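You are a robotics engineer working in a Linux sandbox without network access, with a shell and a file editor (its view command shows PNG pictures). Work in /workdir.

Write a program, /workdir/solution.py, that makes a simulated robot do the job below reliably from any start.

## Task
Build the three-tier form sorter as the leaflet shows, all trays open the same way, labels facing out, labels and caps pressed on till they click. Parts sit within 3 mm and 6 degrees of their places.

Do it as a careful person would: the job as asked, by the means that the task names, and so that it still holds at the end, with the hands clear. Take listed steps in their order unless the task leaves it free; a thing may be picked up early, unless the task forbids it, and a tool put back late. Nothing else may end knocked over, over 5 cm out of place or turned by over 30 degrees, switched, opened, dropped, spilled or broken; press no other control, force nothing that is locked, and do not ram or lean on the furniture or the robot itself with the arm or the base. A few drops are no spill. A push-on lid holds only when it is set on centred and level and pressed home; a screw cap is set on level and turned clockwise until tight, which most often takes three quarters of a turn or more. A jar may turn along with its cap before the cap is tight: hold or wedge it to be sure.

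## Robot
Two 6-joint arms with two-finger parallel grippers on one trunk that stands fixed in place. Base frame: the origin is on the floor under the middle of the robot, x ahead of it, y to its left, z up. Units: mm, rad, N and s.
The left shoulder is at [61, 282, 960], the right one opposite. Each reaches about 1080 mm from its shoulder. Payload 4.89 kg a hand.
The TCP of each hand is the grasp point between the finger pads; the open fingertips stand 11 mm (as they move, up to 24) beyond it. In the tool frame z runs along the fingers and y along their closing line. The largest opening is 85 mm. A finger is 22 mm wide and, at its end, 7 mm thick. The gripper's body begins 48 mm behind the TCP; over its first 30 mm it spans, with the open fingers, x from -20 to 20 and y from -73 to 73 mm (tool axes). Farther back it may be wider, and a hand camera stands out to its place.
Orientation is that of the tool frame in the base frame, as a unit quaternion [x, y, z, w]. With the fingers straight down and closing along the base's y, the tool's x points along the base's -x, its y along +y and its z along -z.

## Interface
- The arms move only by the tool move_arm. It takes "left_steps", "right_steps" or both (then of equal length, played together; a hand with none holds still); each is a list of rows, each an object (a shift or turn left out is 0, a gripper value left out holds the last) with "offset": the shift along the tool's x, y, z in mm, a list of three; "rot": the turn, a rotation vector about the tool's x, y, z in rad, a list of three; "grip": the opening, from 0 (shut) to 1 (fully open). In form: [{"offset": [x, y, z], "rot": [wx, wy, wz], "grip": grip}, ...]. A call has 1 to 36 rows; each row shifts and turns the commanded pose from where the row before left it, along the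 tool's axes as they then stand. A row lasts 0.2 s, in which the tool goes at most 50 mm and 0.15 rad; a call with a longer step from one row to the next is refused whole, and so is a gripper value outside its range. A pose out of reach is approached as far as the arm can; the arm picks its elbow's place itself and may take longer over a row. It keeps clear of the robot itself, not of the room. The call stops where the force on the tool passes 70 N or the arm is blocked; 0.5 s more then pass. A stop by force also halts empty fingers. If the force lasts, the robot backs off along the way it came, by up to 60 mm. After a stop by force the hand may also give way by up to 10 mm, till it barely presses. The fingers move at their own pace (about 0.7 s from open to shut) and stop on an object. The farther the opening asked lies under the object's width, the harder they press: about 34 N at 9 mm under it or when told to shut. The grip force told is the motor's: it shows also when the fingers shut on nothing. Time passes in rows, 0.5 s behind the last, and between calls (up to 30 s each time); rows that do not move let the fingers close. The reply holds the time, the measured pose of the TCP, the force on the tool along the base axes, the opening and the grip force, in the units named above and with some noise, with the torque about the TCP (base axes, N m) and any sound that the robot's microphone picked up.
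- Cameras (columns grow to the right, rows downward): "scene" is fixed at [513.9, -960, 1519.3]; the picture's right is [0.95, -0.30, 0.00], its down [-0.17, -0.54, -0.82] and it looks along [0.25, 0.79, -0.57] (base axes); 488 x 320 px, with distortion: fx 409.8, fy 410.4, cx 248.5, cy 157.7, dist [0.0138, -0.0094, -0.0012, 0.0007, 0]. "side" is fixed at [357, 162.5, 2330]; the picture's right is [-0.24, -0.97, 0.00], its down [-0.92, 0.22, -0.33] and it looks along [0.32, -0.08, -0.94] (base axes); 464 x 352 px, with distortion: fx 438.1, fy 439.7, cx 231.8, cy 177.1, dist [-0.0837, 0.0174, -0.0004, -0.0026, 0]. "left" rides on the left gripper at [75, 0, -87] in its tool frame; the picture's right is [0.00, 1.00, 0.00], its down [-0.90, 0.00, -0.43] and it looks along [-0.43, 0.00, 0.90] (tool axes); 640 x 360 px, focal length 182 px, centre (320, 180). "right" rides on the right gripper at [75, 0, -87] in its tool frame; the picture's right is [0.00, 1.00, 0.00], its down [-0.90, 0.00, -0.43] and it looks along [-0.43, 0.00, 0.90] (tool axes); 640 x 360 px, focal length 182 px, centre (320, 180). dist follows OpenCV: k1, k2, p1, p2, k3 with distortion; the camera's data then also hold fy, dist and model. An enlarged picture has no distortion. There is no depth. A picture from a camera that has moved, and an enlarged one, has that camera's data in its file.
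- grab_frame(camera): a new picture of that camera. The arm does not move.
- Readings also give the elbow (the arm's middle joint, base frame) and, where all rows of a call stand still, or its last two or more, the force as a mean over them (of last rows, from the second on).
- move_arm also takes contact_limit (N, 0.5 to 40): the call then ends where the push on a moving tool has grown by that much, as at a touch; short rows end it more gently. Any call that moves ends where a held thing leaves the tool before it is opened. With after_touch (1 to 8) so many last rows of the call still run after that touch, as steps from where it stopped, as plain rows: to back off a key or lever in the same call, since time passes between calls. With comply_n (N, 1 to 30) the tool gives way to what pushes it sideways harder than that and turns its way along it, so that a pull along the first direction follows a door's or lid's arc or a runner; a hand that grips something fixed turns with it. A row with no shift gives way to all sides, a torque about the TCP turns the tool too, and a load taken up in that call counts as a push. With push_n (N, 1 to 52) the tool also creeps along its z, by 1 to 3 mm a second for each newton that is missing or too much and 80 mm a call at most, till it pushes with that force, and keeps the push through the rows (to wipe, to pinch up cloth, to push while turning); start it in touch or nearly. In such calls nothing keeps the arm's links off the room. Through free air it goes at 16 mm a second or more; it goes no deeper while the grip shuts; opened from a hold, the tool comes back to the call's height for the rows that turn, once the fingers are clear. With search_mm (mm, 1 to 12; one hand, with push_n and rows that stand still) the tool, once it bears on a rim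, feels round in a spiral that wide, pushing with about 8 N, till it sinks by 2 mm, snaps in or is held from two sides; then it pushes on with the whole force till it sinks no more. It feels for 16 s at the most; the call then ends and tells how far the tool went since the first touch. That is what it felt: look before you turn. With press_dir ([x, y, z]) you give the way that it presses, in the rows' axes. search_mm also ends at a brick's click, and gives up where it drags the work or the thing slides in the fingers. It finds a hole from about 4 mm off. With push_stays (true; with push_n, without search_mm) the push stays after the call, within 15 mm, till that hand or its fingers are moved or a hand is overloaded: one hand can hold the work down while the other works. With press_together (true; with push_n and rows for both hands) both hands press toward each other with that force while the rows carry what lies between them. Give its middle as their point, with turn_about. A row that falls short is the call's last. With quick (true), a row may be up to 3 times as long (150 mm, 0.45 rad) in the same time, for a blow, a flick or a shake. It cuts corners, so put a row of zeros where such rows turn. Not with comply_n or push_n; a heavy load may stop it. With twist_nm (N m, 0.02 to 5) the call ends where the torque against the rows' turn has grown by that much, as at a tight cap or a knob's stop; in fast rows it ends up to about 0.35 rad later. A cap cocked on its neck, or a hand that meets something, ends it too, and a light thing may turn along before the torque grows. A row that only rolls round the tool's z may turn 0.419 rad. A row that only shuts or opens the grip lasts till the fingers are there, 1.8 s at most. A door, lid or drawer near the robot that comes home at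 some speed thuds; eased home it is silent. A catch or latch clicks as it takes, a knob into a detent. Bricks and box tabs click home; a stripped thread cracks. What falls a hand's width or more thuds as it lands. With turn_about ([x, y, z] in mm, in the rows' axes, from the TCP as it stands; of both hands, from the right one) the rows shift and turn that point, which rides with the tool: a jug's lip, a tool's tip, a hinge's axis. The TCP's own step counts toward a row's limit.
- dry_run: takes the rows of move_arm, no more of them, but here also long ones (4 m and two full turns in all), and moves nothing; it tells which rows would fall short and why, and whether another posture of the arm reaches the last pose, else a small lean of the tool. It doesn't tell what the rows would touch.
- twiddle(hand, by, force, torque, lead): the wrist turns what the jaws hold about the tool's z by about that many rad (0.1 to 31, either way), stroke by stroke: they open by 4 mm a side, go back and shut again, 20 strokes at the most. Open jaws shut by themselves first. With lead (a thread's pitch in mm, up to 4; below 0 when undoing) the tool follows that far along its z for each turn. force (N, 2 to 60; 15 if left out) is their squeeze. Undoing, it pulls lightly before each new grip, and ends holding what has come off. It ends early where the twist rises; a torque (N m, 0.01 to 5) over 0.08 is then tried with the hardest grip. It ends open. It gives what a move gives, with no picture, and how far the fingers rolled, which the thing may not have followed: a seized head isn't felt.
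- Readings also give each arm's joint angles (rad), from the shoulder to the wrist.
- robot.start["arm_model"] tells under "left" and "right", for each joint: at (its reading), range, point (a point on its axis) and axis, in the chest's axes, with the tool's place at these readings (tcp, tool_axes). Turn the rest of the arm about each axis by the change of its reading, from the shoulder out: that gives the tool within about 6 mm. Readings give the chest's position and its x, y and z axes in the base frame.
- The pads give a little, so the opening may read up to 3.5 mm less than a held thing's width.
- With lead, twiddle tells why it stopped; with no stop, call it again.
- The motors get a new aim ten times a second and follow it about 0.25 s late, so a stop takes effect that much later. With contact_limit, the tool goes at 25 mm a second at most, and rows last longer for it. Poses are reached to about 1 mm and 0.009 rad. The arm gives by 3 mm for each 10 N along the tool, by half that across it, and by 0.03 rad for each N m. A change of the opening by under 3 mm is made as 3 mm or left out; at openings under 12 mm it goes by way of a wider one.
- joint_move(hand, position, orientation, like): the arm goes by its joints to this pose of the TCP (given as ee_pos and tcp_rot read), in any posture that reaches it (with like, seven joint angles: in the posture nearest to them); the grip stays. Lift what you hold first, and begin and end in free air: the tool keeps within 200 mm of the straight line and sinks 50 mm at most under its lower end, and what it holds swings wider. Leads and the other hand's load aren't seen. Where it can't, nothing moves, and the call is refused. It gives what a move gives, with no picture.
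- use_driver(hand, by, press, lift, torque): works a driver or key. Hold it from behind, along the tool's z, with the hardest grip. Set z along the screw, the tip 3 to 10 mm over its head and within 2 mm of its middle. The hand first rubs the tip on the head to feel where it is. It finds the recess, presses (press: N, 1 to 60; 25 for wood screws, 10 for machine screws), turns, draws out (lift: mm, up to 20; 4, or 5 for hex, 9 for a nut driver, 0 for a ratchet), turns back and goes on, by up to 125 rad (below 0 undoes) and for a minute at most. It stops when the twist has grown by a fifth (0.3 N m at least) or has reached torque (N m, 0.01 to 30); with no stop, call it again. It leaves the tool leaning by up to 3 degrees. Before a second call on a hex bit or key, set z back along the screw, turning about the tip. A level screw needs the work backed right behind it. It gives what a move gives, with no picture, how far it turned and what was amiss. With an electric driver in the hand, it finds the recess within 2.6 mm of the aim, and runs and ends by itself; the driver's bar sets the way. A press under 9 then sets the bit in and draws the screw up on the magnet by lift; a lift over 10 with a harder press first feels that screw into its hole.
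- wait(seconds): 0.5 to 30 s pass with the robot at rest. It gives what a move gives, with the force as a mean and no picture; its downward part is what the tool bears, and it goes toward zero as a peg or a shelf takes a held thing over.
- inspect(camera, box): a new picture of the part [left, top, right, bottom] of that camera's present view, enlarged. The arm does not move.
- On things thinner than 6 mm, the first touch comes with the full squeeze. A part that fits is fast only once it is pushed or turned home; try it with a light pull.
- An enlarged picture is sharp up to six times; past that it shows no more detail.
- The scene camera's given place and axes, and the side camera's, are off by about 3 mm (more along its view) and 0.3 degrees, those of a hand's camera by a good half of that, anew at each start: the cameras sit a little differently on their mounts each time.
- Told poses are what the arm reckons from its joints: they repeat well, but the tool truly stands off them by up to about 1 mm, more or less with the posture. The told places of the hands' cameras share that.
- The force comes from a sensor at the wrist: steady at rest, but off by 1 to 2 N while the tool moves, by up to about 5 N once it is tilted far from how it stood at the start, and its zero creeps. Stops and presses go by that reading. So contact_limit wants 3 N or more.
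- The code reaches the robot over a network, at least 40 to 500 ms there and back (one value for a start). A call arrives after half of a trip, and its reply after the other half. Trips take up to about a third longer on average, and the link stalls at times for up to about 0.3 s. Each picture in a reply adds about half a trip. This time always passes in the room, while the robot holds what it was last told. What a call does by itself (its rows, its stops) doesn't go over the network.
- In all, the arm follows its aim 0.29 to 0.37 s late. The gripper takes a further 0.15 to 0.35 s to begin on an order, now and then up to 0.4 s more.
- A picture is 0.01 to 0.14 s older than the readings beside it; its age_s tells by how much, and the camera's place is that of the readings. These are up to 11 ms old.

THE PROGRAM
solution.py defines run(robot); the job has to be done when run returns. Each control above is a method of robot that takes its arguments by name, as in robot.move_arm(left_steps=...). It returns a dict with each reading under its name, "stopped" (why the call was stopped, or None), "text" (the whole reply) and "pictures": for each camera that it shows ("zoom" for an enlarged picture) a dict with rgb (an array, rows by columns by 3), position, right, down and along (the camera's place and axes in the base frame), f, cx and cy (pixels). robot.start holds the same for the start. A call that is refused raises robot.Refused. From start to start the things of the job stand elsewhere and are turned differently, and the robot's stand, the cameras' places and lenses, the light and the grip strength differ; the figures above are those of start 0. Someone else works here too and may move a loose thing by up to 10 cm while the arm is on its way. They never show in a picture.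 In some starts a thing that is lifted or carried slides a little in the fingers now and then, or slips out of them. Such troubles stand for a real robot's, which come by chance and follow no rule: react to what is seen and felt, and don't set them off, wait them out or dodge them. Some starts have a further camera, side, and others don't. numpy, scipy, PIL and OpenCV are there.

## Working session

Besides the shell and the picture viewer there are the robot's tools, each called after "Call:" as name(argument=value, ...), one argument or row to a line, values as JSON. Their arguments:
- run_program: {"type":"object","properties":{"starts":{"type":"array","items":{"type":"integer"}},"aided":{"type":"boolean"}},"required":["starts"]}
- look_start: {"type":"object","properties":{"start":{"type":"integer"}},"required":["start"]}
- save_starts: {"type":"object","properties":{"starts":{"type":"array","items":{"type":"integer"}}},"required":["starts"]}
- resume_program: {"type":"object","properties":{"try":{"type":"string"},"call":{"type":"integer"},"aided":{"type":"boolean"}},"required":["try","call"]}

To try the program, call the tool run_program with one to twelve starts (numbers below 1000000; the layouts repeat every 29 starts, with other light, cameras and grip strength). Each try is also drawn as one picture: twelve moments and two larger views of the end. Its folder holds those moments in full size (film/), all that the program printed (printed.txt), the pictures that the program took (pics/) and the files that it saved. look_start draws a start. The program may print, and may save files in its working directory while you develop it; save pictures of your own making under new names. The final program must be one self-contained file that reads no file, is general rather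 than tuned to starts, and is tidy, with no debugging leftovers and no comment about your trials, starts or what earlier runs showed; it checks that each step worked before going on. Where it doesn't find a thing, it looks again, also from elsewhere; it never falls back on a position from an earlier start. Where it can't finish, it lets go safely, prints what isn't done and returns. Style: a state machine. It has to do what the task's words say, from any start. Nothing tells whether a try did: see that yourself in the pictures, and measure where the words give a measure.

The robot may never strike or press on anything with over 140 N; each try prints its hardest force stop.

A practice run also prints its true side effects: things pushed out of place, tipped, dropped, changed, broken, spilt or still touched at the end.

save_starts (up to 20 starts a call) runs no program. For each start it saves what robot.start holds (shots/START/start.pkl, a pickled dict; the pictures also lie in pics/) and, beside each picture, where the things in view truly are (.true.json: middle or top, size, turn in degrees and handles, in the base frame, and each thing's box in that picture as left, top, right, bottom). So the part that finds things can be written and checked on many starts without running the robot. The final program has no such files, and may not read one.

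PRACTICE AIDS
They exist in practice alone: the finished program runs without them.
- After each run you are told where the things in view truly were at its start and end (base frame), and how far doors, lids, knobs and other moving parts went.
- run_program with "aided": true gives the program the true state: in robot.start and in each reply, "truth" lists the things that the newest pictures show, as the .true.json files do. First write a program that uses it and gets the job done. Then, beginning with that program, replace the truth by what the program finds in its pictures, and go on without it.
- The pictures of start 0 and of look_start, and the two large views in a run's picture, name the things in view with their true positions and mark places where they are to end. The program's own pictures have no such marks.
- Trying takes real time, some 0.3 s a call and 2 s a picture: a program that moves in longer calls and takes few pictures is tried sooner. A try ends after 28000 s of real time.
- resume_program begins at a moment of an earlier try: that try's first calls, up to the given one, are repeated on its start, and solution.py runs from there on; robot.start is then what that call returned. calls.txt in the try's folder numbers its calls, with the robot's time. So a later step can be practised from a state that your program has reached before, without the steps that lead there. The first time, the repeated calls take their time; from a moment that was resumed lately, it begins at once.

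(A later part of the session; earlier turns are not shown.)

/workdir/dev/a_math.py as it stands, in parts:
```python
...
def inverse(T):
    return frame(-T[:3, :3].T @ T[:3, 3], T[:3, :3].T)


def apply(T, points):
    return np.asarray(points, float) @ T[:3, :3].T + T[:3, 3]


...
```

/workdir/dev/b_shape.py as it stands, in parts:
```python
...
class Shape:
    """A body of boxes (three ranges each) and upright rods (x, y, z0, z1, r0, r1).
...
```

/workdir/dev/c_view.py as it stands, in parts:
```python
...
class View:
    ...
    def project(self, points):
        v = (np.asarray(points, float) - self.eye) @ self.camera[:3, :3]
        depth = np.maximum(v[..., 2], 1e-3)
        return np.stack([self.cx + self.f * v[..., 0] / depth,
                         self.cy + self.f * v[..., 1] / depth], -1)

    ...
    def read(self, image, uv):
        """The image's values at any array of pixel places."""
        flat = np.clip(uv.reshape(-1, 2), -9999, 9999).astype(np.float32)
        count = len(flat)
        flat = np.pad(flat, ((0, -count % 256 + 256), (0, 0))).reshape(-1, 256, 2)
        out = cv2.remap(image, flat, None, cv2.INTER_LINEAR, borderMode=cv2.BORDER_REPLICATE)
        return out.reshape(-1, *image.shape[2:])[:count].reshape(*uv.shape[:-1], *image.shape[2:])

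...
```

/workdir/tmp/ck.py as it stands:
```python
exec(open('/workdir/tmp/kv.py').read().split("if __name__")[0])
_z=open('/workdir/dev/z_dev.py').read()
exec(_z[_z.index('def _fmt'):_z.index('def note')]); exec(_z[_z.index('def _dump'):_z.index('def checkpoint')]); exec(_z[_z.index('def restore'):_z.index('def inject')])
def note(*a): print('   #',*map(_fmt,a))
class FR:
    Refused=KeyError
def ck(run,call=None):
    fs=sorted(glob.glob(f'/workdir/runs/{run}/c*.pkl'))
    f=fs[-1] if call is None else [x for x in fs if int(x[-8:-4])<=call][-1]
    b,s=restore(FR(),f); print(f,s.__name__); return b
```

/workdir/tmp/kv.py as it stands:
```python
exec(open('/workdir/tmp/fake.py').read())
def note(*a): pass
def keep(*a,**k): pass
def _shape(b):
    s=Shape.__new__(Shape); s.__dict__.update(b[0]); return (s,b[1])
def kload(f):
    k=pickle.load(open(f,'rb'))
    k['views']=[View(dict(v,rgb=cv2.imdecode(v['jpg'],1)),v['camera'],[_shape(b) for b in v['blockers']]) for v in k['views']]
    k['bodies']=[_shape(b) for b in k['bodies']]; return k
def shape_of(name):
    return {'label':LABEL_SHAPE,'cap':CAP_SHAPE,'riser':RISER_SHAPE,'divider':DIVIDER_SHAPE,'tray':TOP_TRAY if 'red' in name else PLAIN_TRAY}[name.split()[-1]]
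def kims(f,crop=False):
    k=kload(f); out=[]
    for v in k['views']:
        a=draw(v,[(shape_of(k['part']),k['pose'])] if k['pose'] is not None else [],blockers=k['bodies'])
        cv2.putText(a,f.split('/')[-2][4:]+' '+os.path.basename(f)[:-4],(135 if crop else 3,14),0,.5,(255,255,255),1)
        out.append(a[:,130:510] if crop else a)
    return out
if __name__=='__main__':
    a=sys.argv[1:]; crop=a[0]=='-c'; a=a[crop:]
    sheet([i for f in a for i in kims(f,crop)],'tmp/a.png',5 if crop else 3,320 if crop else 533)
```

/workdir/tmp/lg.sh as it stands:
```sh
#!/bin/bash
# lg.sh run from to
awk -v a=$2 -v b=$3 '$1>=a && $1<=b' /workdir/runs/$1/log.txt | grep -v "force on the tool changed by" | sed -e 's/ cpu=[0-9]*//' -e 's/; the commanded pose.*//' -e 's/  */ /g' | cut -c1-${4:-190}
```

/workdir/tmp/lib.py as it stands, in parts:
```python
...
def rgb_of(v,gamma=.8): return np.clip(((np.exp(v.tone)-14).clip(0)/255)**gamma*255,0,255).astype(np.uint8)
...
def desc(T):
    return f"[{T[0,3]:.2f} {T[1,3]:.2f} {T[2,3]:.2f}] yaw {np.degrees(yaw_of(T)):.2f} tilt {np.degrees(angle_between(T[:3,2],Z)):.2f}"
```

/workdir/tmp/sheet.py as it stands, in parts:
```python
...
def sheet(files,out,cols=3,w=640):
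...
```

Call:
run_program(
  starts=[13,14,16,17,19,20,22,24,25,26,27,28],
)

```text
start 13: the program ran to its end; ended at 1148 s after 527 calls; force stops 0; side effects: none; picture: runs/022_start13/film.png
truly, at the start (base frame, mm): blue form tray middle [803.0, 27.0, 758.0], turned -93.0 degrees; riser middle [661.0, 406.0, 784.0], turned -87.0 degrees; riser middle [702.0, -363.0, 784.0], turned -89.0 degrees; riser middle [707.0, 408.0, 784.0], turned -87.0 degrees; riser middle [891.0, 416.0, 784.0], turned -87.0 degrees; green form tray middle [782.0, 261.0, 766.0], turned -87.0 degrees; riser middle [748.0, -362.0, 784.0], turned -89.0 degrees; riser middle [753.0, 410.0, 784.0], turned -87.0 degrees; riser middle [932.0, -357.0, 784.0], turned -89.0 degrees; riser middle [794.0, -361.0, 784.0], turned -89.0 degrees; red form tray middle [813.0, -210.0, 766.0], turned -89.0 degrees; divider middle [818.0, -410.0, 768.0], turned 1.0 degrees; blue label clip middle [1008.0, 450.0, 746.0], turned -56.0 degrees; green label clip middle [855.0, 487.0, 754.0], turned 121.0 degrees; red label clip middle [707.0, 494.0, 751.0], turned -158.0 degrees; corner cap middle [793.0, 382.0, 757.0], turned -78.0 degrees
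truly, at the end (base frame, mm): blue form tray middle [802.0, 27.0, 758.0], turned -93.0 degrees; riser middle [718.0, 123.0, 872.0], turned 167.0 degrees; riser middle [707.0, -58.0, 796.0], turned -34.0 degrees; riser middle [718.0, 124.0, 796.0], turned -153.0 degrees; riser middle [897.0, 112.0, 796.0], turned 148.0 degrees; green form tray middle [802.0, 27.0, 834.0], turned -94.0 degrees; riser middle [707.0, -58.0, 872.0], turned -13.0 degrees; riser middle [897.0, 112.0, 872.0], turned 46.0 degrees; riser middle [886.0, -69.0, 796.0], turned -73.0 degrees; riser middle [886.0, -69.0, 872.0], turned 147.0 degrees; red form tray middle [802.0, 27.0, 910.0], turned -94.0 degrees; divider middle [873.0, 23.0, 916.0], turned -94.0 degrees; blue label clip middle [688.0, 34.0, 766.0], turned -93.0 degrees; green label clip middle [687.0, 34.0, 842.0], turned -94.0 degrees; red label clip middle [687.0, 35.0, 918.0], turned -94.0 degrees; corner cap middle [898.0, 112.0, 931.0], turned 86.0 degrees
Done: blue label
Done: rear left riser on the blue tray
Done: rear right riser on the blue tray
Done: front left riser on the blue tray
Done: front right riser on the blue tray
Done: green tray
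Done: green label
Done: rear left riser on the green tray
Done: rear right riser on the green tray
Done: front left riser on the green tray
Done: front right riser on the green tray
Done: red tray
Done: divider
Setback: the left arm fell short: None
Done: red label
Done: rear left cap on the red tray
Done: rear right cap on the red tray
Done: front left cap on the red tray
Done: front right cap on the red tray
The sorter is built.

start 14: the program ran to its end; ended at 1080 s after 600 calls; force stops 0; side effects: none; picture: runs/022_start14/film.png
truly, at the start (base frame, mm): blue form tray middle [818.0, 1.0, 758.0], turned -89.0 degrees; riser middle [673.0, 383.0, 784.0], turned -90.0 degrees; riser middle [681.0, -376.0, 784.0], turned -93.0 degrees; riser middle [719.0, 382.0, 784.0], turned -90.0 degrees; riser middle [903.0, 382.0, 784.0], turned -90.0 degrees; green form tray middle [788.0, 232.0, 766.0], turned -90.0 degrees; riser middle [727.0, -378.0, 784.0], turned -93.0 degrees; riser middle [765.0, 382.0, 784.0], turned -90.0 degrees; riser middle [911.0, -387.0, 784.0], turned -93.0 degrees; riser middle [773.0, -380.0, 784.0], turned -93.0 degrees; red form tray middle [803.0, -232.0, 766.0], turned -93.0 degrees; divider middle [793.0, -431.0, 768.0], turned -3.0 degrees; blue label clip middle [1068.0, 283.0, 746.0], turned -140.0 degrees; green label clip middle [637.0, 462.0, 751.0], turned 115.0 degrees; red label clip middle [732.0, 437.0, 754.0], turned 24.0 degrees; corner cap middle [956.0, 226.0, 749.0], turned -49.0 degrees
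truly, at the end (base frame, mm): blue form tray middle [818.0, 1.0, 758.0], turned -89.0 degrees; riser middle [727.0, 89.0, 872.0], turned 171.0 degrees; riser middle [731.0, -93.0, 872.0], turned 31.0 degrees; riser middle [726.0, 89.0, 796.0], turned -88.0 degrees; riser middle [906.0, 93.0, 796.0], turned 151.0 degrees; green form tray middle [818.0, 0.0, 834.0], turned -89.0 degrees; riser middle [730.0, -93.0, 796.0], turned -29.0 degrees; riser middle [906.0, 93.0, 872.0], turned 31.0 degrees; riser middle [910.0, -88.0, 796.0], turned -68.0 degrees; riser middle [911.0, -88.0, 872.0], turned 72.0 degrees; red form tray middle [818.0, 0.0, 910.0], turned -89.0 degrees; divider middle [889.0, 2.0, 916.0], turned -89.0 degrees; blue label clip middle [703.0, -2.0, 766.0], turned -89.0 degrees; green label clip middle [704.0, -3.0, 842.0], turned -89.0 degrees; red label clip middle [703.0, -3.0, 918.0], turned -89.0 degrees; corner cap middle [726.0, 89.0, 931.0], turned 109.0 degrees
Done: blue label
Done: rear left riser on the blue tray
Done: rear right riser on the blue tray
Done: front left riser on the blue tray
Done: front right riser on the blue tray
Done: green tray
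Done: green label
Done: rear left riser on the green tray
Done: rear right riser on the green tray
Done: front left riser on the green tray
Done: front right riser on the green tray
Done: red tray
Done: divider
Done: red label
Setback: the left arm fell short: stopped in row 2 (left hand): the held thing left the tool; the commanded pose is now the measured one
The cap has slipped out of the left hand
Setback: the cap is not where it was
Done: rear left cap on the red tray
Done: rear right cap on the red tray
Done: front left cap on the red tray
Done: front right cap on the red tray
The sorter is built.

start 16: the program ran to its end; ended at 1209 s after 706 calls; force stops 0; side effects: none; picture: runs/022_start16/film.png
truly, at the start (base frame, mm): blue form tray middle [851.0, -68.0, 758.0], turned -95.0 degrees; riser middle [719.0, 339.0, 784.0], turned -93.0 degrees; riser middle [675.0, -428.0, 784.0], turned -96.0 degrees; riser middle [765.0, 337.0, 784.0], turned -93.0 degrees; riser middle [949.0, 326.0, 784.0], turned -93.0 degrees; green form tray middle [825.0, 183.0, 766.0], turned -93.0 degrees; riser middle [721.0, -433.0, 784.0], turned -96.0 degrees; riser middle [811.0, 334.0, 784.0], turned -93.0 degrees; riser middle [904.0, -453.0, 784.0], turned -96.0 degrees; riser middle [767.0, -438.0, 784.0], turned -96.0 degrees; red form tray middle [805.0, -291.0, 766.0], turned -96.0 degrees; divider middle [784.0, -490.0, 768.0], turned -6.0 degrees; blue label clip middle [1039.0, 225.0, 746.0], turned 38.0 degrees; green label clip middle [723.0, 398.0, 754.0], turned 112.0 degrees; red label clip middle [868.0, 379.0, 754.0], turned -91.0 degrees; corner cap middle [981.0, 277.0, 749.0], turned -47.0 degrees
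truly, at the end (base frame, mm): blue form tray middle [851.0, -69.0, 758.0], turned -95.0 degrees; riser middle [770.0, 29.0, 872.0], turned 124.0 degrees; riser middle [755.0, -153.0, 872.0], turned 5.0 degrees; riser middle [769.0, 29.0, 796.0], turned 102.0 degrees; riser middle [948.0, 15.0, 796.0], turned 146.0 degrees; green form tray middle [852.0, -69.0, 834.0], turned -95.0 degrees; riser middle [934.0, -167.0, 872.0], turned 145.0 degrees; riser middle [949.0, 14.0, 872.0], turned 105.0 degrees; riser middle [934.0, -167.0, 796.0], turned -73.0 degrees; riser middle [755.0, -152.0, 796.0], turned -35.0 degrees; red form tray middle [852.0, -69.0, 910.0], turned -94.0 degrees; divider middle [922.0, -76.0, 916.0], turned -94.0 degrees; blue label clip middle [737.0, -60.0, 766.0], turned -95.0 degrees; green label clip middle [737.0, -60.0, 842.0], turned -95.0 degrees; red label clip middle [737.0, -60.0, 918.0], turned -94.0 degrees; corner cap middle [949.0, 15.0, 931.0], turned 93.0 degrees
Done: blue label
Done: rear left riser on the blue tray
Done: rear right riser on the blue tray
Done: front left riser on the blue tray
Done: front right riser on the blue tray
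Done: green tray
Setback: the green label does not go in
Setback: the green label does not go in
Setback: the green label does not go in
Setback: the green label does not go in
Setback: the green label does not go in
Setback: the green label does not go in
Done: green label
Done: rear left riser on the green tray
Done: rear right riser on the green tray
Done: front left riser on the green tray
Done: front right riser on the green tray
Done: red tray
Setback: the divider does not go in
Done: divider
Done: red label
Done: rear left cap on the red tray
Done: rear right cap on the red tray
Done: front left cap on the red tray
Setback: the right arm fell short: stopped in row 4 (right hand): the held thing left the tool; the commanded pose is now the measured one
The cap has slipped out of the right hand
Done: front right cap on the red tray
The sorter is built.

start 17: the program ran to its end; ended at 1281 s after 647 calls; force stops 0; side effects: none; picture: runs/022_start17/film.png
truly, at the start (base frame, mm): blue form tray middle [822.0, 77.0, 758.0], turned -79.0 degrees; riser middle [643.0, 446.0, 784.0], turned -85.0 degrees; riser middle [710.0, -329.0, 784.0], turned -85.0 degrees; riser middle [689.0, 451.0, 784.0], turned -85.0 degrees; riser middle [872.0, 468.0, 784.0], turned -85.0 degrees; green form tray middle [771.0, 308.0, 766.0], turned -85.0 degrees; riser middle [755.0, -326.0, 784.0], turned -85.0 degrees; riser middle [735.0, 455.0, 784.0], turned -85.0 degrees; riser middle [939.0, -310.0, 784.0], turned -85.0 degrees; riser middle [801.0, -322.0, 784.0], turned -85.0 degrees; red form tray middle [812.0, -170.0, 766.0], turned -85.0 degrees; divider middle [828.0, -370.0, 768.0], turned 5.0 degrees; blue label clip middle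 [842.0, 516.0, 758.0], turned 5.0 degrees; green label clip middle [664.0, 532.0, 751.0], turned 9.0 degrees; red label clip middle [753.0, 507.0, 758.0], turned 5.0 degrees; corner cap middle [933.0, 399.0, 749.0], turned 62.0 degrees
truly, at the end (base frame, mm): blue form tray middle [825.0, 78.0, 758.0], turned -79.0 degrees; riser middle [720.0, 148.0, 872.0], turned -178.0 degrees; riser middle [756.0, -30.0, 872.0], turned 1.0 degrees; riser middle [896.0, 185.0, 872.0], turned 1.0 degrees; riser middle [895.0, 184.0, 796.0], turned 161.0 degrees; green form tray middle [826.0, 77.0, 834.0], turned -79.0 degrees; riser middle [755.0, -30.0, 796.0], turned -39.0 degrees; riser middle [720.0, 149.0, 796.0], turned -138.0 degrees; riser middle [932.0, 6.0, 796.0], turned -59.0 degrees; riser middle [932.0, 7.0, 872.0], turned -159.0 degrees; red form tray middle [826.0, 77.0, 910.0], turned -78.0 degrees; divider middle [894.0, 90.0, 916.0], turned -78.0 degrees; blue label clip middle [712.0, 55.0, 766.0], turned -79.0 degrees; green label clip middle [713.0, 54.0, 842.0], turned -79.0 degrees; red label clip middle [713.0, 54.0, 918.0], turned -78.0 degrees; corner cap middle [719.0, 148.0, 931.0], turned 144.0 degrees
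Setback: the blue label does not go in
Done: blue label
Done: rear left riser on the blue tray
Done: rear right riser on the blue tray
Done: front left riser on the blue tray
Done: front right riser on the blue tray
Done: green tray
Done: green label
Done: rear left riser on the green tray
Done: rear right riser on the green tray
Done: front left riser on the green tray
Done: front right riser on the green tray
Done: red tray
Setback: the right arm fell short: stopped in row 2 (right hand): the held thing left the tool; the commanded pose is now the measured one
The divider has slipped out of the right hand
Setback: the divider does not go in
Done: divider
Setback: the red label does not go in
Setback: the red label does not go in
Setback: the red label does not go in
Done: red label
Done: rear left cap on the red tray
Setback: the right arm fell short: stopped in row 7 (right hand): the held thing left the tool; the commanded pose is now the measured one
The cap has slipped out of the right hand
Setback: the right arm fell short: stopped in row 11 (right hand): the held thing left the tool; the commanded pose is now the measured one
The cap has slipped out of the right hand
Done: rear right cap on the red tray
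Done: front left cap on the red tray
Done: front right cap on the red tray
The sorter is built.

start 19: the program ran to its end; ended at 896 s after 502 calls; force stops 0; side effects: none; picture: runs/022_start19/film.png
truly, at the start (base frame, mm): blue form tray middle [795.0, 63.0, 758.0], turned -85.0 degrees; riser middle [706.0, 450.0, 784.0], turned -91.0 degrees; riser middle [691.0, -333.0, 784.0], turned -90.0 degrees; riser middle [752.0, 449.0, 784.0], turned -91.0 degrees; riser middle [936.0, 446.0, 784.0], turned -91.0 degrees; green form tray middle [818.0, 298.0, 766.0], turned -91.0 degrees; riser middle [737.0, -333.0, 784.0], turned -90.0 degrees; riser middle [798.0, 448.0, 784.0], turned -91.0 degrees; riser middle [921.0, -335.0, 784.0], turned -90.0 degrees; riser middle [783.0, -334.0, 784.0], turned -90.0 degrees; red form tray middle [806.0, -184.0, 766.0], turned -90.0 degrees; divider middle [805.0, -384.0, 768.0], turned 0.0 degrees; blue label clip middle [912.0, 496.0, 758.0], turned -1.0 degrees; green label clip middle [679.0, 534.0, 752.0], turned 124.0 degrees; red label clip middle [843.0, 499.0, 754.0], turned 98.0 degrees; corner cap middle [1000.0, 460.0, 749.0], turned 34.0 degrees
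truly, at the end (base frame, mm): blue form tray middle [796.0, 63.0, 758.0], turned -85.0 degrees; riser middle [699.0, 145.0, 796.0], turned -144.0 degrees; riser middle [716.0, -36.0, 872.0], turned -26.0 degrees; riser middle [699.0, 145.0, 872.0], turned -165.0 degrees; riser middle [878.0, 161.0, 796.0], turned 175.0 degrees; green form tray middle [796.0, 62.0, 834.0], turned -85.0 degrees; riser middle [715.0, -36.0, 796.0], turned -26.0 degrees; riser middle [878.0, 161.0, 872.0], turned -4.0 degrees; riser middle [895.0, -20.0, 796.0], turned -64.0 degrees; riser middle [895.0, -20.0, 872.0], turned 135.0 degrees; red form tray middle [797.0, 63.0, 910.0], turned -85.0 degrees; divider middle [866.0, 69.0, 916.0], turned 95.0 degrees; blue label clip middle [682.0, 52.0, 766.0], turned -85.0 degrees; green label clip middle [682.0, 52.0, 842.0], turned -85.0 degrees; red label clip middle [682.0, 52.0, 918.0], turned -85.0 degrees; corner cap middle [878.0, 161.0, 931.0], turned 136.0 degrees
Done: blue label
Done: rear left riser on the blue tray
Done: rear right riser on the blue tray
Done: front left riser on the blue tray
Done: front right riser on the blue tray
Done: green tray
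Done: green label
Done: rear left riser on the green tray
Done: rear right riser on the green tray
Done: front left riser on the green tray
Done: front right riser on the green tray
Setback: the right arm fell short: stopped in row 4 (right hand): the held thing left the tool; the commanded pose is now the measured one
The red tray has slipped out of the right hand
Done: red tray
Done: divider
Done: red label
Done: rear left cap on the red tray
Done: rear right cap on the red tray
Done: front left cap on the red tray
Done: front right cap on the red tray
The sorter is built.

start 20: the program ran to its end; ended at 1186 s after 619 calls; force stops 0; side effects: none; picture: runs/022_start20/film.png
truly, at the start (base frame, mm): blue form tray middle [820.0, 11.0, 758.0], turned -95.0 degrees; riser middle [664.0, 410.0, 784.0], turned -92.0 degrees; riser middle [696.0, -386.0, 784.0], turned -86.0 degrees; riser middle [710.0, 408.0, 784.0], turned -92.0 degrees; riser middle [894.0, 400.0, 784.0], turned -92.0 degrees; green form tray middle [772.0, 255.0, 766.0], turned -92.0 degrees; riser middle [742.0, -383.0, 784.0], turned -86.0 degrees; riser middle [756.0, 406.0, 784.0], turned -92.0 degrees; riser middle [925.0, -370.0, 784.0], turned -86.0 degrees; riser middle [788.0, -380.0, 784.0], turned -86.0 degrees; red form tray middle [800.0, -229.0, 766.0], turned -86.0 degrees; divider middle [814.0, -428.0, 768.0], turned 4.0 degrees; blue label clip middle [981.0, 462.0, 746.0], turned -160.0 degrees; green label clip middle [700.0, 476.0, 754.0], turned 120.0 degrees; red label clip middle [781.0, 455.0, 758.0], turned -2.0 degrees; corner cap middle [967.0, 233.0, 749.0], turned -113.0 degrees
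truly, at the end (base frame, mm): blue form tray middle [820.0, 11.0, 758.0], turned -95.0 degrees; riser middle [739.0, 109.0, 872.0], turned -174.0 degrees; riser middle [724.0, -72.0, 872.0], turned 5.0 degrees; riser middle [918.0, 94.0, 872.0], turned 65.0 degrees; riser middle [918.0, 94.0, 796.0], turned 147.0 degrees; green form tray middle [821.0, 11.0, 834.0], turned -95.0 degrees; riser middle [723.0, -72.0, 796.0], turned -35.0 degrees; riser middle [738.0, 109.0, 796.0], turned -134.0 degrees; riser middle [903.0, -87.0, 796.0], turned -74.0 degrees; riser middle [903.0, -88.0, 872.0], turned 165.0 degrees; red form tray middle [821.0, 11.0, 910.0], turned -95.0 degrees; divider middle [891.0, 5.0, 916.0], turned -95.0 degrees; blue label clip middle [706.0, 21.0, 766.0], turned -95.0 degrees; green label clip middle [706.0, 21.0, 842.0], turned -95.0 degrees; red label clip middle [706.0, 20.0, 918.0], turned -95.0 degrees; corner cap middle [739.0, 109.0, 931.0], turned 82.0 degrees
Setback: the blue label does not go in
Setback: the blue label does not go in
Setback: the left arm finds no free way
Setback: the blue label does not go in
Setback: the blue label does not go in
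Setback: the blue label does not go in
Done: blue label
Done: rear left riser on the blue tray
Done: rear right riser on the blue tray
Done: front left riser on the blue tray
Done: front right riser on the blue tray
Done: green tray
Done: green label
Done: rear left riser on the green tray
Done: rear right riser on the green tray
Done: front left riser on the green tray
Done: front right riser on the green tray
Done: red tray
Done: divider
Done: red label
Done: rear left cap on the red tray
Done: rear right cap on the red tray
Done: front left cap on the red tray
Done: front right cap on the red tray
The sorter is built.

start 22: the program ran to its end; ended at 1349 s after 704 calls; force stops 0; side effects: none; picture: runs/022_start22/film.png
truly, at the start (base frame, mm): blue form tray middle [881.0, 123.0, 758.0], turned -83.0 degrees; riser middle [691.0, 503.0, 784.0], turned -86.0 degrees; riser middle [764.0, -266.0, 784.0], turned -84.0 degrees; riser middle [737.0, 506.0, 784.0], turned -86.0 degrees; riser middle [921.0, 519.0, 784.0], turned -86.0 degrees; green form tray middle [817.0, 362.0, 766.0], turned -86.0 degrees; riser middle [809.0, -262.0, 784.0], turned -84.0 degrees; riser middle [783.0, 510.0, 784.0], turned -86.0 degrees; riser middle [992.0, -242.0, 784.0], turned -84.0 degrees; riser middle [855.0, -257.0, 784.0], turned -84.0 degrees; red form tray middle [862.0, -105.0, 766.0], turned -84.0 degrees; divider middle [883.0, -304.0, 768.0], turned 6.0 degrees; blue label clip middle [1043.0, 513.0, 746.0], turned -69.0 degrees; green label clip middle [885.0, 580.0, 754.0], turned -35.0 degrees; red label clip middle [933.0, 600.0, 753.0], turned -96.0 degrees; corner cap middle [875.0, 490.0, 757.0], turned -84.0 degrees
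truly, at the end (base frame, mm): blue form tray middle [884.0, 128.0, 758.0], turned -85.0 degrees; riser middle [787.0, 211.0, 872.0], turned 175.0 degrees; riser middle [803.0, 29.0, 872.0], turned -166.0 degrees; riser middle [967.0, 226.0, 872.0], turned 75.0 degrees; riser middle [966.0, 226.0, 796.0], turned 39.0 degrees; green form tray middle [884.0, 128.0, 834.0], turned -85.0 degrees; riser middle [802.0, 30.0, 796.0], turned 119.0 degrees; riser middle [787.0, 211.0, 796.0], turned -144.0 degrees; riser middle [981.0, 44.0, 796.0], turned -79.0 degrees; riser middle [982.0, 45.0, 872.0], turned -144.0 degrees; red form tray middle [884.0, 128.0, 910.0], turned -85.0 degrees; divider middle [954.0, 133.0, 916.0], turned -85.0 degrees; blue label clip middle [769.0, 118.0, 766.0], turned -85.0 degrees; green label clip middle [770.0, 118.0, 842.0], turned -85.0 degrees; red label clip middle [770.0, 118.0, 918.0], turned -85.0 degrees; corner cap middle [967.0, 226.0, 931.0], turned 137.0 degrees
Done: blue label
Setback: the riser does not go in
Setback: the riser does not go in
Setback: the riser does not go in
Setback: the riser does not go in
Setback: the riser does not go in
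Setback: the riser does not go in
Done: rear left riser on the blue tray
Setback: the riser is not seen in its seat
Done: rear right riser on the blue tray
Done: front left riser on the blue tray
Done: front right riser on the blue tray
Done: green tray
Done: green label
Done: rear left riser on the green tray
Done: rear right riser on the green tray
Done: front left riser on the green tray
Done: front right riser on the green tray
Done: red tray
Done: divider
Done: red label
Done: rear left cap on the red tray
Done: rear right cap on the red tray
Done: front left cap on the red tray
Done: front right cap on the red tray
The sorter is built.

start 24: the program ran to its end; ended at 1209 s after 563 calls; force stops 0; side effects: none; picture: runs/022_start24/film.png
truly, at the start (base frame, mm): blue form tray middle [821.0, 57.0, 758.0], turned -87.0 degrees; riser middle [696.0, 431.0, 784.0], turned -88.0 degrees; riser middle [721.0, -339.0, 784.0], turned -88.0 degrees; riser middle [742.0, 433.0, 784.0], turned -88.0 degrees; riser middle [926.0, 438.0, 784.0], turned -88.0 degrees; green form tray middle [816.0, 285.0, 766.0], turned -88.0 degrees; riser middle [767.0, -337.0, 784.0], turned -88.0 degrees; riser middle [788.0, 434.0, 784.0], turned -88.0 degrees; riser middle [950.0, -331.0, 784.0], turned -88.0 degrees; riser middle [812.0, -336.0, 784.0], turned -88.0 degrees; red form tray middle [830.0, -185.0, 766.0], turned -88.0 degrees; divider middle [837.0, -385.0, 768.0], turned 2.0 degrees; blue label clip middle [1105.0, 427.0, 746.0], turned 91.0 degrees; green label clip middle [829.0, 504.0, 754.0], turned 99.0 degrees; red label clip middle [893.0, 522.0, 751.0], turned -167.0 degrees; corner cap middle [966.0, 430.0, 749.0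], turned -148.0 degrees
truly, at the end (base frame, mm): blue form tray middle [821.0, 57.0, 758.0], turned -87.0 degrees; riser middle [727.0, 142.0, 872.0], turned -166.0 degrees; riser middle [737.0, -39.0, 796.0], turned -27.0 degrees; riser middle [727.0, 143.0, 796.0], turned -146.0 degrees; riser middle [906.0, 153.0, 796.0], turned -27.0 degrees; green form tray middle [822.0, 57.0, 834.0], turned -87.0 degrees; riser middle [738.0, -39.0, 872.0], turned 13.0 degrees; riser middle [906.0, 153.0, 872.0], turned 33.0 degrees; riser middle [917.0, -28.0, 796.0], turned -87.0 degrees; riser middle [917.0, -28.0, 872.0], turned 133.0 degrees; red form tray middle [822.0, 57.0, 910.0], turned -87.0 degrees; divider middle [892.0, 61.0, 916.0], turned 93.0 degrees; blue label clip middle [707.0, 51.0, 766.0], turned -87.0 degrees; green label clip middle [707.0, 50.0, 842.0], turned -87.0 degrees; red label clip middle [707.0, 50.0, 918.0], turned -87.0 degrees; corner cap middle [907.0, 153.0, 931.0], turned 67.0 degrees
Done: blue label
Done: rear left riser on the blue tray
Done: rear right riser on the blue tray
Done: front left riser on the blue tray
Done: front right riser on the blue tray
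Done: green tray
Done: green label
Done: rear left riser on the green tray
Done: rear right riser on the green tray
Done: front left riser on the green tray
Done: front right riser on the green tray
Done: red tray
Done: divider
Done: red label
Done: rear left cap on the red tray
Done: rear right cap on the red tray
Done: front left cap on the red tray
Done: front right cap on the red tray
The sorter is built.

start 25: the program ran to its end; ended at 437 s after 140 calls; force stops 0; side effects: none; picture: runs/022_start25/film.png
truly, at the start (base frame, mm): blue form tray middle [844.0, 93.0, 758.0], turned -86.0 degrees; riser middle [680.0, 455.0, 784.0], turned -79.0 degrees; riser middle [727.0, -290.0, 784.0], turned -91.0 degrees; riser middle [726.0, 464.0, 784.0], turned -79.0 degrees; riser middle [907.0, 497.0, 784.0], turned -79.0 degrees; green form tray middle [821.0, 329.0, 766.0], turned -79.0 degrees; riser middle [773.0, -290.0, 784.0], turned -91.0 degrees; riser middle [771.0, 472.0, 784.0], turned -79.0 degrees; riser middle [957.0, -293.0, 784.0], turned -91.0 degrees; riser middle [819.0, -291.0, 784.0], turned -91.0 degrees; red form tray middle [844.0, -141.0, 766.0], turned -91.0 degrees; divider middle [842.0, -341.0, 768.0], turned -1.0 degrees; blue label clip middle [1039.0, 374.0, 746.0], turned -142.0 degrees; green label clip middle [696.0, 509.0, 758.0], turned 11.0 degrees; red label clip middle [894.0, 559.0, 754.0], turned -156.0 degrees; corner cap middle [954.0, 469.0, 749.0], turned -14.0 degrees
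truly, at the end (base frame, mm): blue form tray middle [844.0, 93.0, 758.0], turned -86.0 degrees; riser middle [680.0, 455.0, 784.0], turned -79.0 degrees; riser middle [727.0, -290.0, 784.0], turned -91.0 degrees; riser middle [726.0, 464.0, 784.0], turned -79.0 degrees; riser middle [907.0, 497.0, 784.0], turned -79.0 degrees; green form tray middle [821.0, 329.0, 766.0], turned -79.0 degrees; riser middle [773.0, -290.0, 784.0], turned -91.0 degrees; riser middle [771.0, 472.0, 784.0], turned -79.0 degrees; riser middle [957.0, -293.0, 784.0], turned -91.0 degrees; riser middle [819.0, -291.0, 784.0], turned -91.0 degrees; red form tray middle [844.0, -141.0, 766.0], turned -91.0 degrees; divider middle [842.0, -341.0, 768.0], turned -1.0 degrees; blue label clip middle [1039.0, 374.0, 746.0], turned -142.0 degrees; green label clip middle [696.0, 509.0, 758.0], turned 11.0 degrees; red label clip middle [894.0, 559.0, 754.0], turned -156.0 degrees; corner cap middle [954.0, 469.0, 749.0], turned -14.0 degrees
Setback: the left arm finds no free way
Setback: the left arm finds no free way
Setback: the left arm finds no free way
Setback: the left arm finds no free way
Setback: no way is found to take the blue label
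Setback: no way is found to take the blue label
Setback: no way is found to take the blue label
Setback: no way is found to take the blue label
Setback: no way is found to take the blue label
Setback: no way is found to take the blue label
Setback: no way is found to take the blue label
Setback: no way is found to take the blue label
Setback: no way is found to take the blue label
Not done: blue label, rear left riser on the blue tray, rear right riser on the blue tray, front left riser on the blue tray, front right riser on the blue tray, green tray, green label, rear left riser on the green tray, rear right riser on the green tray, front left riser on the green tray, front right riser on the green tray, red tray, divider, red label, rear left cap on the red tray, rear right cap on the red tray, front left cap on the red tray, front right cap on the red tray

start 26: the program ran to its end; ended at 1313 s after 753 calls; force stops 0; side effects: none; picture: runs/022_start26/film.png
truly, at the start (base frame, mm): blue form tray middle [829.0, 58.0, 758.0], turned -92.0 degrees; riser middle [725.0, 450.0, 784.0], turned -88.0 degrees; riser middle [738.0, -337.0, 784.0], turned -86.0 degrees; riser middle [771.0, 451.0, 784.0], turned -88.0 degrees; riser middle [955.0, 456.0, 784.0], turned -88.0 degrees; green form tray middle [844.0, 303.0, 766.0], turned -88.0 degrees; riser middle [784.0, -333.0, 784.0], turned -86.0 degrees; riser middle [817.0, 452.0, 784.0], turned -88.0 degrees; riser middle [967.0, -319.0, 784.0], turned -86.0 degrees; riser middle [829.0, -330.0, 784.0], turned -86.0 degrees; red form tray middle [841.0, -179.0, 766.0], turned -86.0 degrees; divider middle [856.0, -378.0, 768.0], turned 4.0 degrees; blue label clip middle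 [929.0, 505.0, 758.0], turned 2.0 degrees; green label clip middle [730.0, 516.0, 754.0], turned 110.0 degrees; red label clip middle [855.0, 531.0, 754.0], turned -120.0 degrees; corner cap middle [863.0, 453.0, 767.0], turned -178.0 degrees
truly, at the end (base frame, mm): blue form tray middle [828.0, 58.0, 758.0], turned -91.0 degrees; riser middle [741.0, 150.0, 796.0], turned 127.0 degrees; riser middle [737.0, -32.0, 796.0], turned -33.0 degrees; riser middle [741.0, 150.0, 872.0], turned 167.0 degrees; riser middle [921.0, 146.0, 796.0], turned 149.0 degrees; green form tray middle [829.0, 57.0, 834.0], turned -91.0 degrees; riser middle [737.0, -32.0, 872.0], turned 8.0 degrees; riser middle [921.0, 146.0, 872.0], turned 29.0 degrees; riser middle [917.0, -36.0, 796.0], turned -72.0 degrees; riser middle [917.0, -35.0, 872.0], turned 128.0 degrees; red form tray middle [829.0, 57.0, 910.0], turned -91.0 degrees; divider middle [898.0, 56.0, 916.0], turned 89.0 degrees; blue label clip middle [714.0, 60.0, 766.0], turned -91.0 degrees; green label clip middle [714.0, 60.0, 842.0], turned -91.0 degrees; red label clip middle [714.0, 59.0, 918.0], turned -91.0 degrees; corner cap middle [741.0, 150.0, 931.0], turned -71.0 degrees
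Done: blue label
Done: rear left riser on the blue tray
Done: rear right riser on the blue tray
Done: front left riser on the blue tray
Done: front right riser on the blue tray
Done: green tray
Done: green label
Done: rear left riser on the green tray
Done: rear right riser on the green tray
Done: front left riser on the green tray
Done: front right riser on the green tray
Setback: the right arm fell short: stopped in row 5 (right hand): the held thing left the tool; the commanded pose is now the measured one
The red tray has slipped out of the right hand
Done: red tray
Done: divider
Done: red label
Setback: the left arm fell short: stopped in row 5 (left hand): the held thing left the tool; the commanded pose is now the measured one
The cap has slipped out of the left hand
Done: rear left cap on the red tray
Setback: the right arm fell short: stopped in row 7 (right hand): the held thing left the tool; the commanded pose is now the measured one
The cap has slipped out of the right hand
Setback: the cap was not gripped as meant
Done: rear right cap on the red tray
Setback: the left arm fell short: stopped in row 14 (left hand): the held thing left the tool; the commanded pose is now the measured one
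The cap has slipped out of the left hand
Done: front left cap on the red tray
Done: front right cap on the red tray
The sorter is built.

start 27: the program ran to its end; ended at 1041 s after 517 calls; force stops 0; side effects: none; picture: runs/022_start27/film.png
truly, at the start (base frame, mm): blue form tray middle [800.0, -13.0, 758.0], turned -95.0 degrees; riser middle [694.0, 389.0, 784.0], turned -93.0 degrees; riser middle [645.0, -390.0, 784.0], turned -93.0 degrees; riser middle [740.0, 387.0, 784.0], turned -93.0 degrees; riser middle [923.0, 378.0, 784.0], turned -93.0 degrees; green form tray middle [801.0, 234.0, 766.0], turned -93.0 degrees; riser middle [691.0, -392.0, 784.0], turned -93.0 degrees; riser middle [786.0, 385.0, 784.0], turned -93.0 degrees; riser middle [875.0, -401.0, 784.0], turned -93.0 degrees; riser middle [737.0, -394.0, 784.0], turned -93.0 degrees; red form tray middle [767.0, -245.0, 766.0], turned -93.0 degrees; divider middle [758.0, -445.0, 768.0], turned -3.0 degrees; blue label clip middle [1038.0, 295.0, 746.0], turned 26.0 degrees; green label clip middle [737.0, 459.0, 754.0], turned 83.0 degrees; red label clip middle [874.0, 462.0, 752.0], turned -171.0 degrees; corner cap middle [868.0, 336.0, 757.0], turned -120.0 degrees
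truly, at the end (base frame, mm): blue form tray middle [801.0, -13.0, 758.0], turned -95.0 degrees; riser middle [720.0, 85.0, 796.0], turned -154.0 degrees; riser middle [705.0, -96.0, 872.0], turned -16.0 degrees; riser middle [720.0, 85.0, 872.0], turned 165.0 degrees; riser middle [899.0, 70.0, 796.0], turned 126.0 degrees; green form tray middle [802.0, -13.0, 834.0], turned -95.0 degrees; riser middle [704.0, -96.0, 796.0], turned -35.0 degrees; riser middle [899.0, 70.0, 872.0], turned 25.0 degrees; riser middle [884.0, -111.0, 796.0], turned 6.0 degrees; riser middle [884.0, -111.0, 872.0], turned 5.0 degrees; red form tray middle [802.0, -13.0, 910.0], turned -94.0 degrees; divider middle [872.0, -18.0, 916.0], turned -94.0 degrees; blue label clip middle [687.0, -3.0, 766.0], turned -95.0 degrees; green label clip middle [688.0, -3.0, 842.0], turned -95.0 degrees; red label clip middle [688.0, -4.0, 918.0], turned -95.0 degrees; corner cap middle [899.0, 70.0, 931.0], turned -21.0 degrees
Done: blue label
Done: rear left riser on the blue tray
Done: rear right riser on the blue tray
Done: front left riser on the blue tray
Done: front right riser on the blue tray
Done: green tray
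Done: green label
Done: rear left riser on the green tray
Done: rear right riser on the green tray
Done: front left riser on the green tray
Done: front right riser on the green tray
Done: red tray
Done: divider
Setback: the red label is not where it was
Done: red label
Done: rear left cap on the red tray
Done: rear right cap on the red tray
Done: front left cap on the red tray
Done: front right cap on the red tray
The sorter is built.

start 28: the program ran to its end; ended at 1010 s after 457 calls; force stops 0; side effects: none; picture: runs/022_start28/film.png
truly, at the start (base frame, mm): blue form tray middle [883.0, 47.0, 758.0], turned -86.0 degrees; riser middle [721.0, 422.0, 784.0], turned -86.0 degrees; riser middle [770.0, -338.0, 784.0], turned -85.0 degrees; riser middle [767.0, 425.0, 784.0], turned -86.0 degrees; riser middle [951.0, 438.0, 784.0], turned -86.0 degrees; green form tray middle [846.0, 280.0, 766.0], turned -86.0 degrees; riser middle [816.0, -334.0, 784.0], turned -85.0 degrees; riser middle [813.0, 428.0, 784.0], turned -86.0 degrees; riser middle [1000.0, -319.0, 784.0], turned -85.0 degrees; riser middle [862.0, -331.0, 784.0], turned -85.0 degrees; red form tray middle [873.0, -179.0, 766.0], turned -85.0 degrees; divider middle [889.0, -379.0, 768.0], turned 5.0 degrees; blue label clip middle [922.0, 486.0, 758.0], turned 4.0 degrees; green label clip middle [834.0, 524.0, 750.0], turned -174.0 degrees; red label clip middle [752.0, 512.0, 752.0], turned 115.0 degrees; corner cap middle [1066.0, 398.0, 749.0], turned 15.0 degrees
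truly, at the end (base frame, mm): blue form tray middle [885.0, 49.0, 758.0], turned -88.0 degrees; riser middle [792.0, 136.0, 872.0], turned 173.0 degrees; riser middle [800.0, -46.0, 796.0], turned -49.0 degrees; riser middle [972.0, 143.0, 872.0], turned 72.0 degrees; riser middle [972.0, 144.0, 796.0], turned 173.0 degrees; green form tray middle [886.0, 49.0, 834.0], turned -88.0 degrees; riser middle [800.0, -46.0, 872.0], turned 153.0 degrees; riser middle [792.0, 136.0, 796.0], turned -144.0 degrees; riser middle [980.0, -38.0, 796.0], turned -86.0 degrees; riser middle [980.0, -38.0, 872.0], turned -148.0 degrees; red form tray middle [886.0, 49.0, 910.0], turned -88.0 degrees; divider middle [956.0, 51.0, 916.0], turned -88.0 degrees; blue label clip middle [771.0, 45.0, 766.0], turned -88.0 degrees; green label clip middle [771.0, 44.0, 842.0], turned -88.0 degrees; red label clip middle [771.0, 44.0, 918.0], turned -88.0 degrees; corner cap middle [692.0, 73.0, 749.0], turned -13.0 degrees
Done: blue label
Done: rear left riser on the blue tray
Done: rear right riser on the blue tray
Done: front left riser on the blue tray
Done: front right riser on the blue tray
Done: green tray
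Done: green label
Done: rear left riser on the green tray
Done: rear right riser on the green tray
Done: front left riser on the green tray
Done: front right riser on the green tray
Done: red tray
Done: divider
Done: red label
Setback: the left arm fell short: None
Setback: the left arm finds no free way
Setback: the left arm finds no free way
Setback: the left arm finds no free way
Setback: the left arm finds no free way
Setback: the left arm finds no free way
Setback: the left arm finds no free way
Setback: the left arm finds no free way
Setback: the left arm finds no free way
Setback: the left arm finds no free way
Setback: the left arm finds no free way
Setback: the left arm finds no free way
Setback: the left arm finds no free way
Not done: rear left cap on the red tray, rear right cap on the red tray, front left cap on the red tray, front right cap on the red tray
```

```bash
cd /workdir; tmp/lg.sh 022_start25 15 70 230; echo ------; grep -n "fell short: None" runs/022_start28/log.txt runs/022_start13/log.txt
```

```text
 16 stock riser <726.5 -290.3 783.9 x[ 1. -0.01 -0. ] z[ 0. -0. 1.]> 0.77 212 1.00
 16 stock riser <772.8 -290.8 784.0 x[ 1. -0.01 -0. ] z[ 0. -0. 1.]> 0.84 284 1.00
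 16 stock riser <818.7 -291.3 784.0 x[ 1. -0.01 -0. ] z[ 0. -0. 1.]> 0.81 424 1.00
 16 stock riser <956.6 -292.9 783.6 x[ 1. -0.01 -0. ] z[ 0. -0. 1.]> 0.78 285 1.00
 16 stock cap <864.8 -291.8 771.0 x[ 1. -0.01 -0. ] z[ 0. -0. 1.]> 0.84 420 0.93
 16 stock cap <907.5 -295.3 770.9 x[ 1. -0.01 -0. ] z[ 0. -0. 1.]> 0.24 395 0.05
 16 stock divider <841.2 -341.5 767.8 x[0.01 1. 0. ] z[ 0. -0. 1.]> 0.95 482 1.00
 24 stock riser <679.7 454.4 783.9 x[ 0.98 0.18 -0. ] z[0. 0. 1.]> 0.62 246 1.00
 24 stock riser <724.8 463.3 783.9 x[ 0.98 0.18 -0. ] z[0. 0. 1.]> 0.59 346 1.00
 24 stock riser <770.1 471.7 783.9 x[ 0.98 0.18 -0. ] z[0. 0. 1.]> 0.63 378 1.00
 24 stock riser <906.6 497.4 783.4 x[ 0.98 0.18 -0. ] z[0. 0. 1.]> 0.68 283 1.00
 24 stock cap <813.6 483.1 770.9 x[ 0.98 0.18 -0. ] z[0. 0. 1.]> 0.21 422 0.06
 24 stock cap <857.3 491.0 770.8 x[ 0.98 0.18 -0. ] z[0. 0. 1.]> 0.28 310 0.05
 24 sighting blue label 3 [1034.0 372.5 748.9]
 24 sighting green label 4 [692.6 512.2 755.9]
 24 sighting red label 6 [890.2 555.7 756.4]
 24 sighting cap 5 [893.9 -321.9 756.4]
 24 sighting cap 3 [955.3 467.5 748.3]
 24 sighting cap 2 [874.3 432.1 767.4]
 24 sighting cap 2 [938.2 516.8 749.0]
 24 sighting cap 1 [734.3 180.1 757.7]
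 24 sighting cap 1 [933.2 281.8 770.3]
 24 sighting cap 1 [730.5 216.8 768.5]
 24 sighting cap 1 [744.8 -1.6 758.1]
 24 sighting cap 1 [727.5 401.9 766.0]
 24 == choose t=38
 24 == examine t=38
 30 at home blue label [0.0 0.0 0.0] 0.00 0
 30 recognised blue label <1039.4 374.0 745.8 x[-0. -0. 1.] z[-0.61 0.79 0. ]> 2.67 0.53 True False
 30 == choose t=54
 30 plan blue label inf 5.21 inf 2.00
 30 plan blue label inf 5.04 inf 2.00
 30 fishing blue label
 30 == drag t=54
 30 drag left <1034.5 382.5 774.2 x[-0.87 -0.5 0. ] z[ 0.3 -0.52 -0.8 ]> [0.0 1.0 0.0]
 30 SETBACK the left arm finds no free way
 30 == recover t=54
 34 refit blue tray [-0.049 0.2 -0.18] [0.0 -0.0 0.001] 0.49 969 0.99
 34 refit green tray [-1.0 -0.3 -0.2] [0.0 0.0 -0.001] 0.69 1043 1.00
 34 refit red tray [-0.8 0.2 -0.1] [-0.0 0.0 -0.002] 0.60 1137 1.00
 34 == choose t=75
 34 plan blue label inf 5.19 inf 2.00
 34 plan blue label inf 5.03 inf 2.00
 34 fishing blue label
 34 == drag t=75
 34 drag left <1034.5 382.5 774.2 x[-0.87 -0.5 0. ] z[ 0.3 -0.52 -0.8 ]> [0.0 1.0 0.0]
 35 SETBACK the left arm finds no free way
 35 == recover t=89
 39 refit blue tray [-0.1 1.1 -0.1] [-0.0 -0.0 0.001] 0.45 986 0.99
 39 refit green tray [-1.4 -0.6 -0.2] [0.0 0.0 0.0] 0.67 1060 0.99
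 39 refit red tray [-1.1 0.4 -0.2] [-0.0 0.0 -0.0] 0.61 1179 1.00
 39 == choose t=94
 39 plan blue label inf 0.06 inf 2.00
 39 plan blue label inf 0.06 inf 2.00
 39 fishing blue label
 39 == drag t=94
 39 drag left <1034.5 382.5 774.2 x[-0.87 -0.5 0. ] z[ 0.3 -0.52 -0.8 ]> [0.0 1.0 0.0]
 40 SETBACK the left arm finds no free way
 40 == recover t=107
 44 refit blue tray [-0.8 -1.4 -0.2] [0.0 0.0 0.003] 0.53 1021 0.99
 44 refit green tray [0.3 0.8 -0.1] [0.0 0.0 -0.004] 0.70 1017 1.00
 44 refit red tray [-0.4 0.5 -0.2] [-0.0 0.0 -0.001] 0.55 1142 1.00
 44 == choose t=113
 44 plan blue label inf 0.06 inf 2.00
 44 plan blue label inf 0.06 inf 2.00
 44 fishing blue label
 44 == drag t=113
 44 drag left <1034.5 382.5 774.2 x[-0.87 -0.5 0. ] z[ 0.3 -0.52 -0.8 ]> [0.0 1.0 0.0]
 45 SETBACK the left arm finds no free way
 45 == recover t=127
 49 refit blue tray [-2.3 0.2 -0.2] [0.0 0.0 -0.005] 0.53 999 0.99
 49 refit green tray [0.8 -0.1 -0.1] [0.0 0.0 0.003] 0.70 1043 1.00
 49 refit red tray [0.5 -0.3 -0.1] [-0.0 0.0 0.001] 0.63 1137 1.00
 49 == choose t=132
 49 plan blue label inf 5.21 inf 2.00
 49 plan blue label inf 5.04 inf 2.00
 49 fishing blue label
 49 SETBACK no way is found to take the blue label
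 49 == recover t=132
 53 refit blue tray [0.4 1.2 -0.1] [-0.0 -0.0 0.002] 0.45 986 0.99
 53 refit green tray [-1.0 -0.4 -0.1] [0.0 0.0 0.002] 0.70 1060 1.00
 53 refit red tray [-0.167 -0.069 -0.164] [-0.0 0.0 0.0] 0.62 1179 1.00
 53 == choose t=147
 53 == examine t=147
 60 at home blue label [0.0 0.0 0.0] 0.00 0
 60 recognised blue label <1039.3 373.4 745.8 x[0. 0. 1.] z[-0.61 0.79 0. ]> 2.72 0.61 True False
 60 == choose t=165
 60 plan blue label inf 5.19 inf 2.00
 60 plan blue label inf 5.03 inf 2.00
 60 fishing blue label
 60 SETBACK no way is found to take the blue label
 60 == recover t=165
 64 refit blue tray [-0.5 -1.2 -0.2] [0.0 -0.0 0.0] 0.47 999 1.00
 64 refit green tray [-0.6 0.6 -0.1] [0.0 -0.0 -0.009] 0.70 1032 1.00
 64 refit red tray [-0.5 0.2 -0.2] [-0.0 0.0 -0.001] 0.55 1142 1.00
 64 == choose t=183
 64 == examine t=183
------
runs/022_start28/log.txt:364: 395 SETBACK the left arm fell short: None
runs/022_start13/log.txt:323: 347 SETBACK the left arm fell short: None
```

```bash
cd /workdir && cat > tmp/t20.py <<'E'
exec(open('/workdir/tmp/ck.py').read())
b=ck('022_start25',30); be=b.bench; p=be.labels[0]
print('table',desc(be.table))
for s,P in be.backdrop: print(s.least,s.most,desc(inverse(be.table)@P))
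print((inverse(be.table)@p.pose)[:3,3])
for n in range(29):
    pass
k=kload('/workdir/runs/022_start25/k0024_survey.pkl')
ims=[]
for v in k['views'][:2]+k['views'][-1:]:
    a=cv2.resize(rgb_of(v),None,fx=1.5,fy=1.5)
    for s,P in be.backdrop[1:]:
        for lo,hi in zip(s.low,s.high):
            pts=apply(P,Shape([[list(zip(lo,hi))][0]],pitch=8).points)
            for u in v.project(pts)*1.5:
                if abs(u).max()<3000: cv2.circle(a,(int(u[0]),int(u[1])),1,(255,255,0),-1)
    ims.append(a)
sheet(ims,'tmp/a.png',2,800)
E
python3 tmp/t20.py; for r in runs/022_start*; do python3 - <<E
exec(open('/workdir/tmp/ck.py').read())
import io,contextlib
with contextlib.redirect_stdout(io.StringIO()): b=ck('${r#runs/}',30)
be=b.bench
print('$r',desc(be.table),'leaflet',desc(inverse(be.table)@be.backdrop[1][1]),'boxes',be.backdrop[2][0].least[0].round())
E
done
```

```text
/workdir/runs/022_start25/c0030.pkl recover
table [562.51 670.28 740.00] yaw 3.67 tilt 0.00
[-900.    0. -700.] [ 900.  100. 1500.] [0.00 0.00 0.00] yaw -0.00 tilt 0.00
[  -5. -235.    0.] [150. 235. 330.] [451.00 -578.00 0.00] yaw 3.44 tilt 14.32
[  556. -1200.     0.] [800.   0. 260.] [0.00 0.00 0.00] yaw -0.00 tilt 0.00
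[ 457.01 -326.19    5.75]
runs/022_start13 [566.25 613.43 740.00] yaw 1.26 tilt 0.00 leaflet [460.00 -635.00 0.00] yaw 12.89 tilt 14.32 boxes 562.0
runs/022_start14 [569.57 604.70 740.00] yaw 0.23 tilt 0.00 leaflet [442.00 -608.00 0.00] yaw 2.58 tilt 14.32 boxes 565.0
runs/022_start16 [642.22 561.51 740.00] yaw -4.41 tilt 0.00 leaflet [439.00 -599.00 0.00] yaw -4.30 tilt 14.32 boxes 565.0
runs/022_start17 [518.58 646.64 740.00] yaw 5.21 tilt 0.00 leaflet [466.00 -620.00 0.00] yaw 2.58 tilt 14.32 boxes 562.0
runs/022_start19 [604.44 664.26 740.00] yaw -1.32 tilt 0.00 leaflet [445.00 -596.00 0.00] yaw 12.03 tilt 14.32 boxes 562.0
runs/022_start20 [567.71 610.70 740.00] yaw 1.26 tilt 0.00 leaflet [427.00 -629.00 0.00] yaw -0.86 tilt 14.32 boxes 571.0
runs/022_start22 [568.57 689.32 740.00] yaw 5.39 tilt 0.00 leaflet [469.00 -584.00 0.00] yaw -10.31 tilt 14.32 boxes 574.0
runs/022_start24 [582.84 639.73 740.00] yaw 1.60 tilt 0.00 leaflet [460.00 -623.00 0.00] yaw 6.02 tilt 14.32 boxes 565.0
runs/022_start25 [562.51 670.28 740.00] yaw 3.67 tilt 0.00 leaflet [451.00 -578.00 0.00] yaw 3.44 tilt 14.32 boxes 556.0
runs/022_start26 [612.06 660.02 740.00] yaw 1.26 tilt 0.00 leaflet [442.00 -605.00 0.00] yaw -9.45 tilt 14.32 boxes 565.0
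runs/022_start27 [624.46 613.43 740.00] yaw -5.10 tilt 0.00 leaflet [448.00 -632.00 0.00] yaw 13.75 tilt 14.32 boxes 565.0
runs/022_start28 [598.73 624.50 740.00] yaw 3.67 tilt 0.00 leaflet [436.00 -635.00 0.00] yaw 8.59 tilt 14.32 boxes 571.0
```

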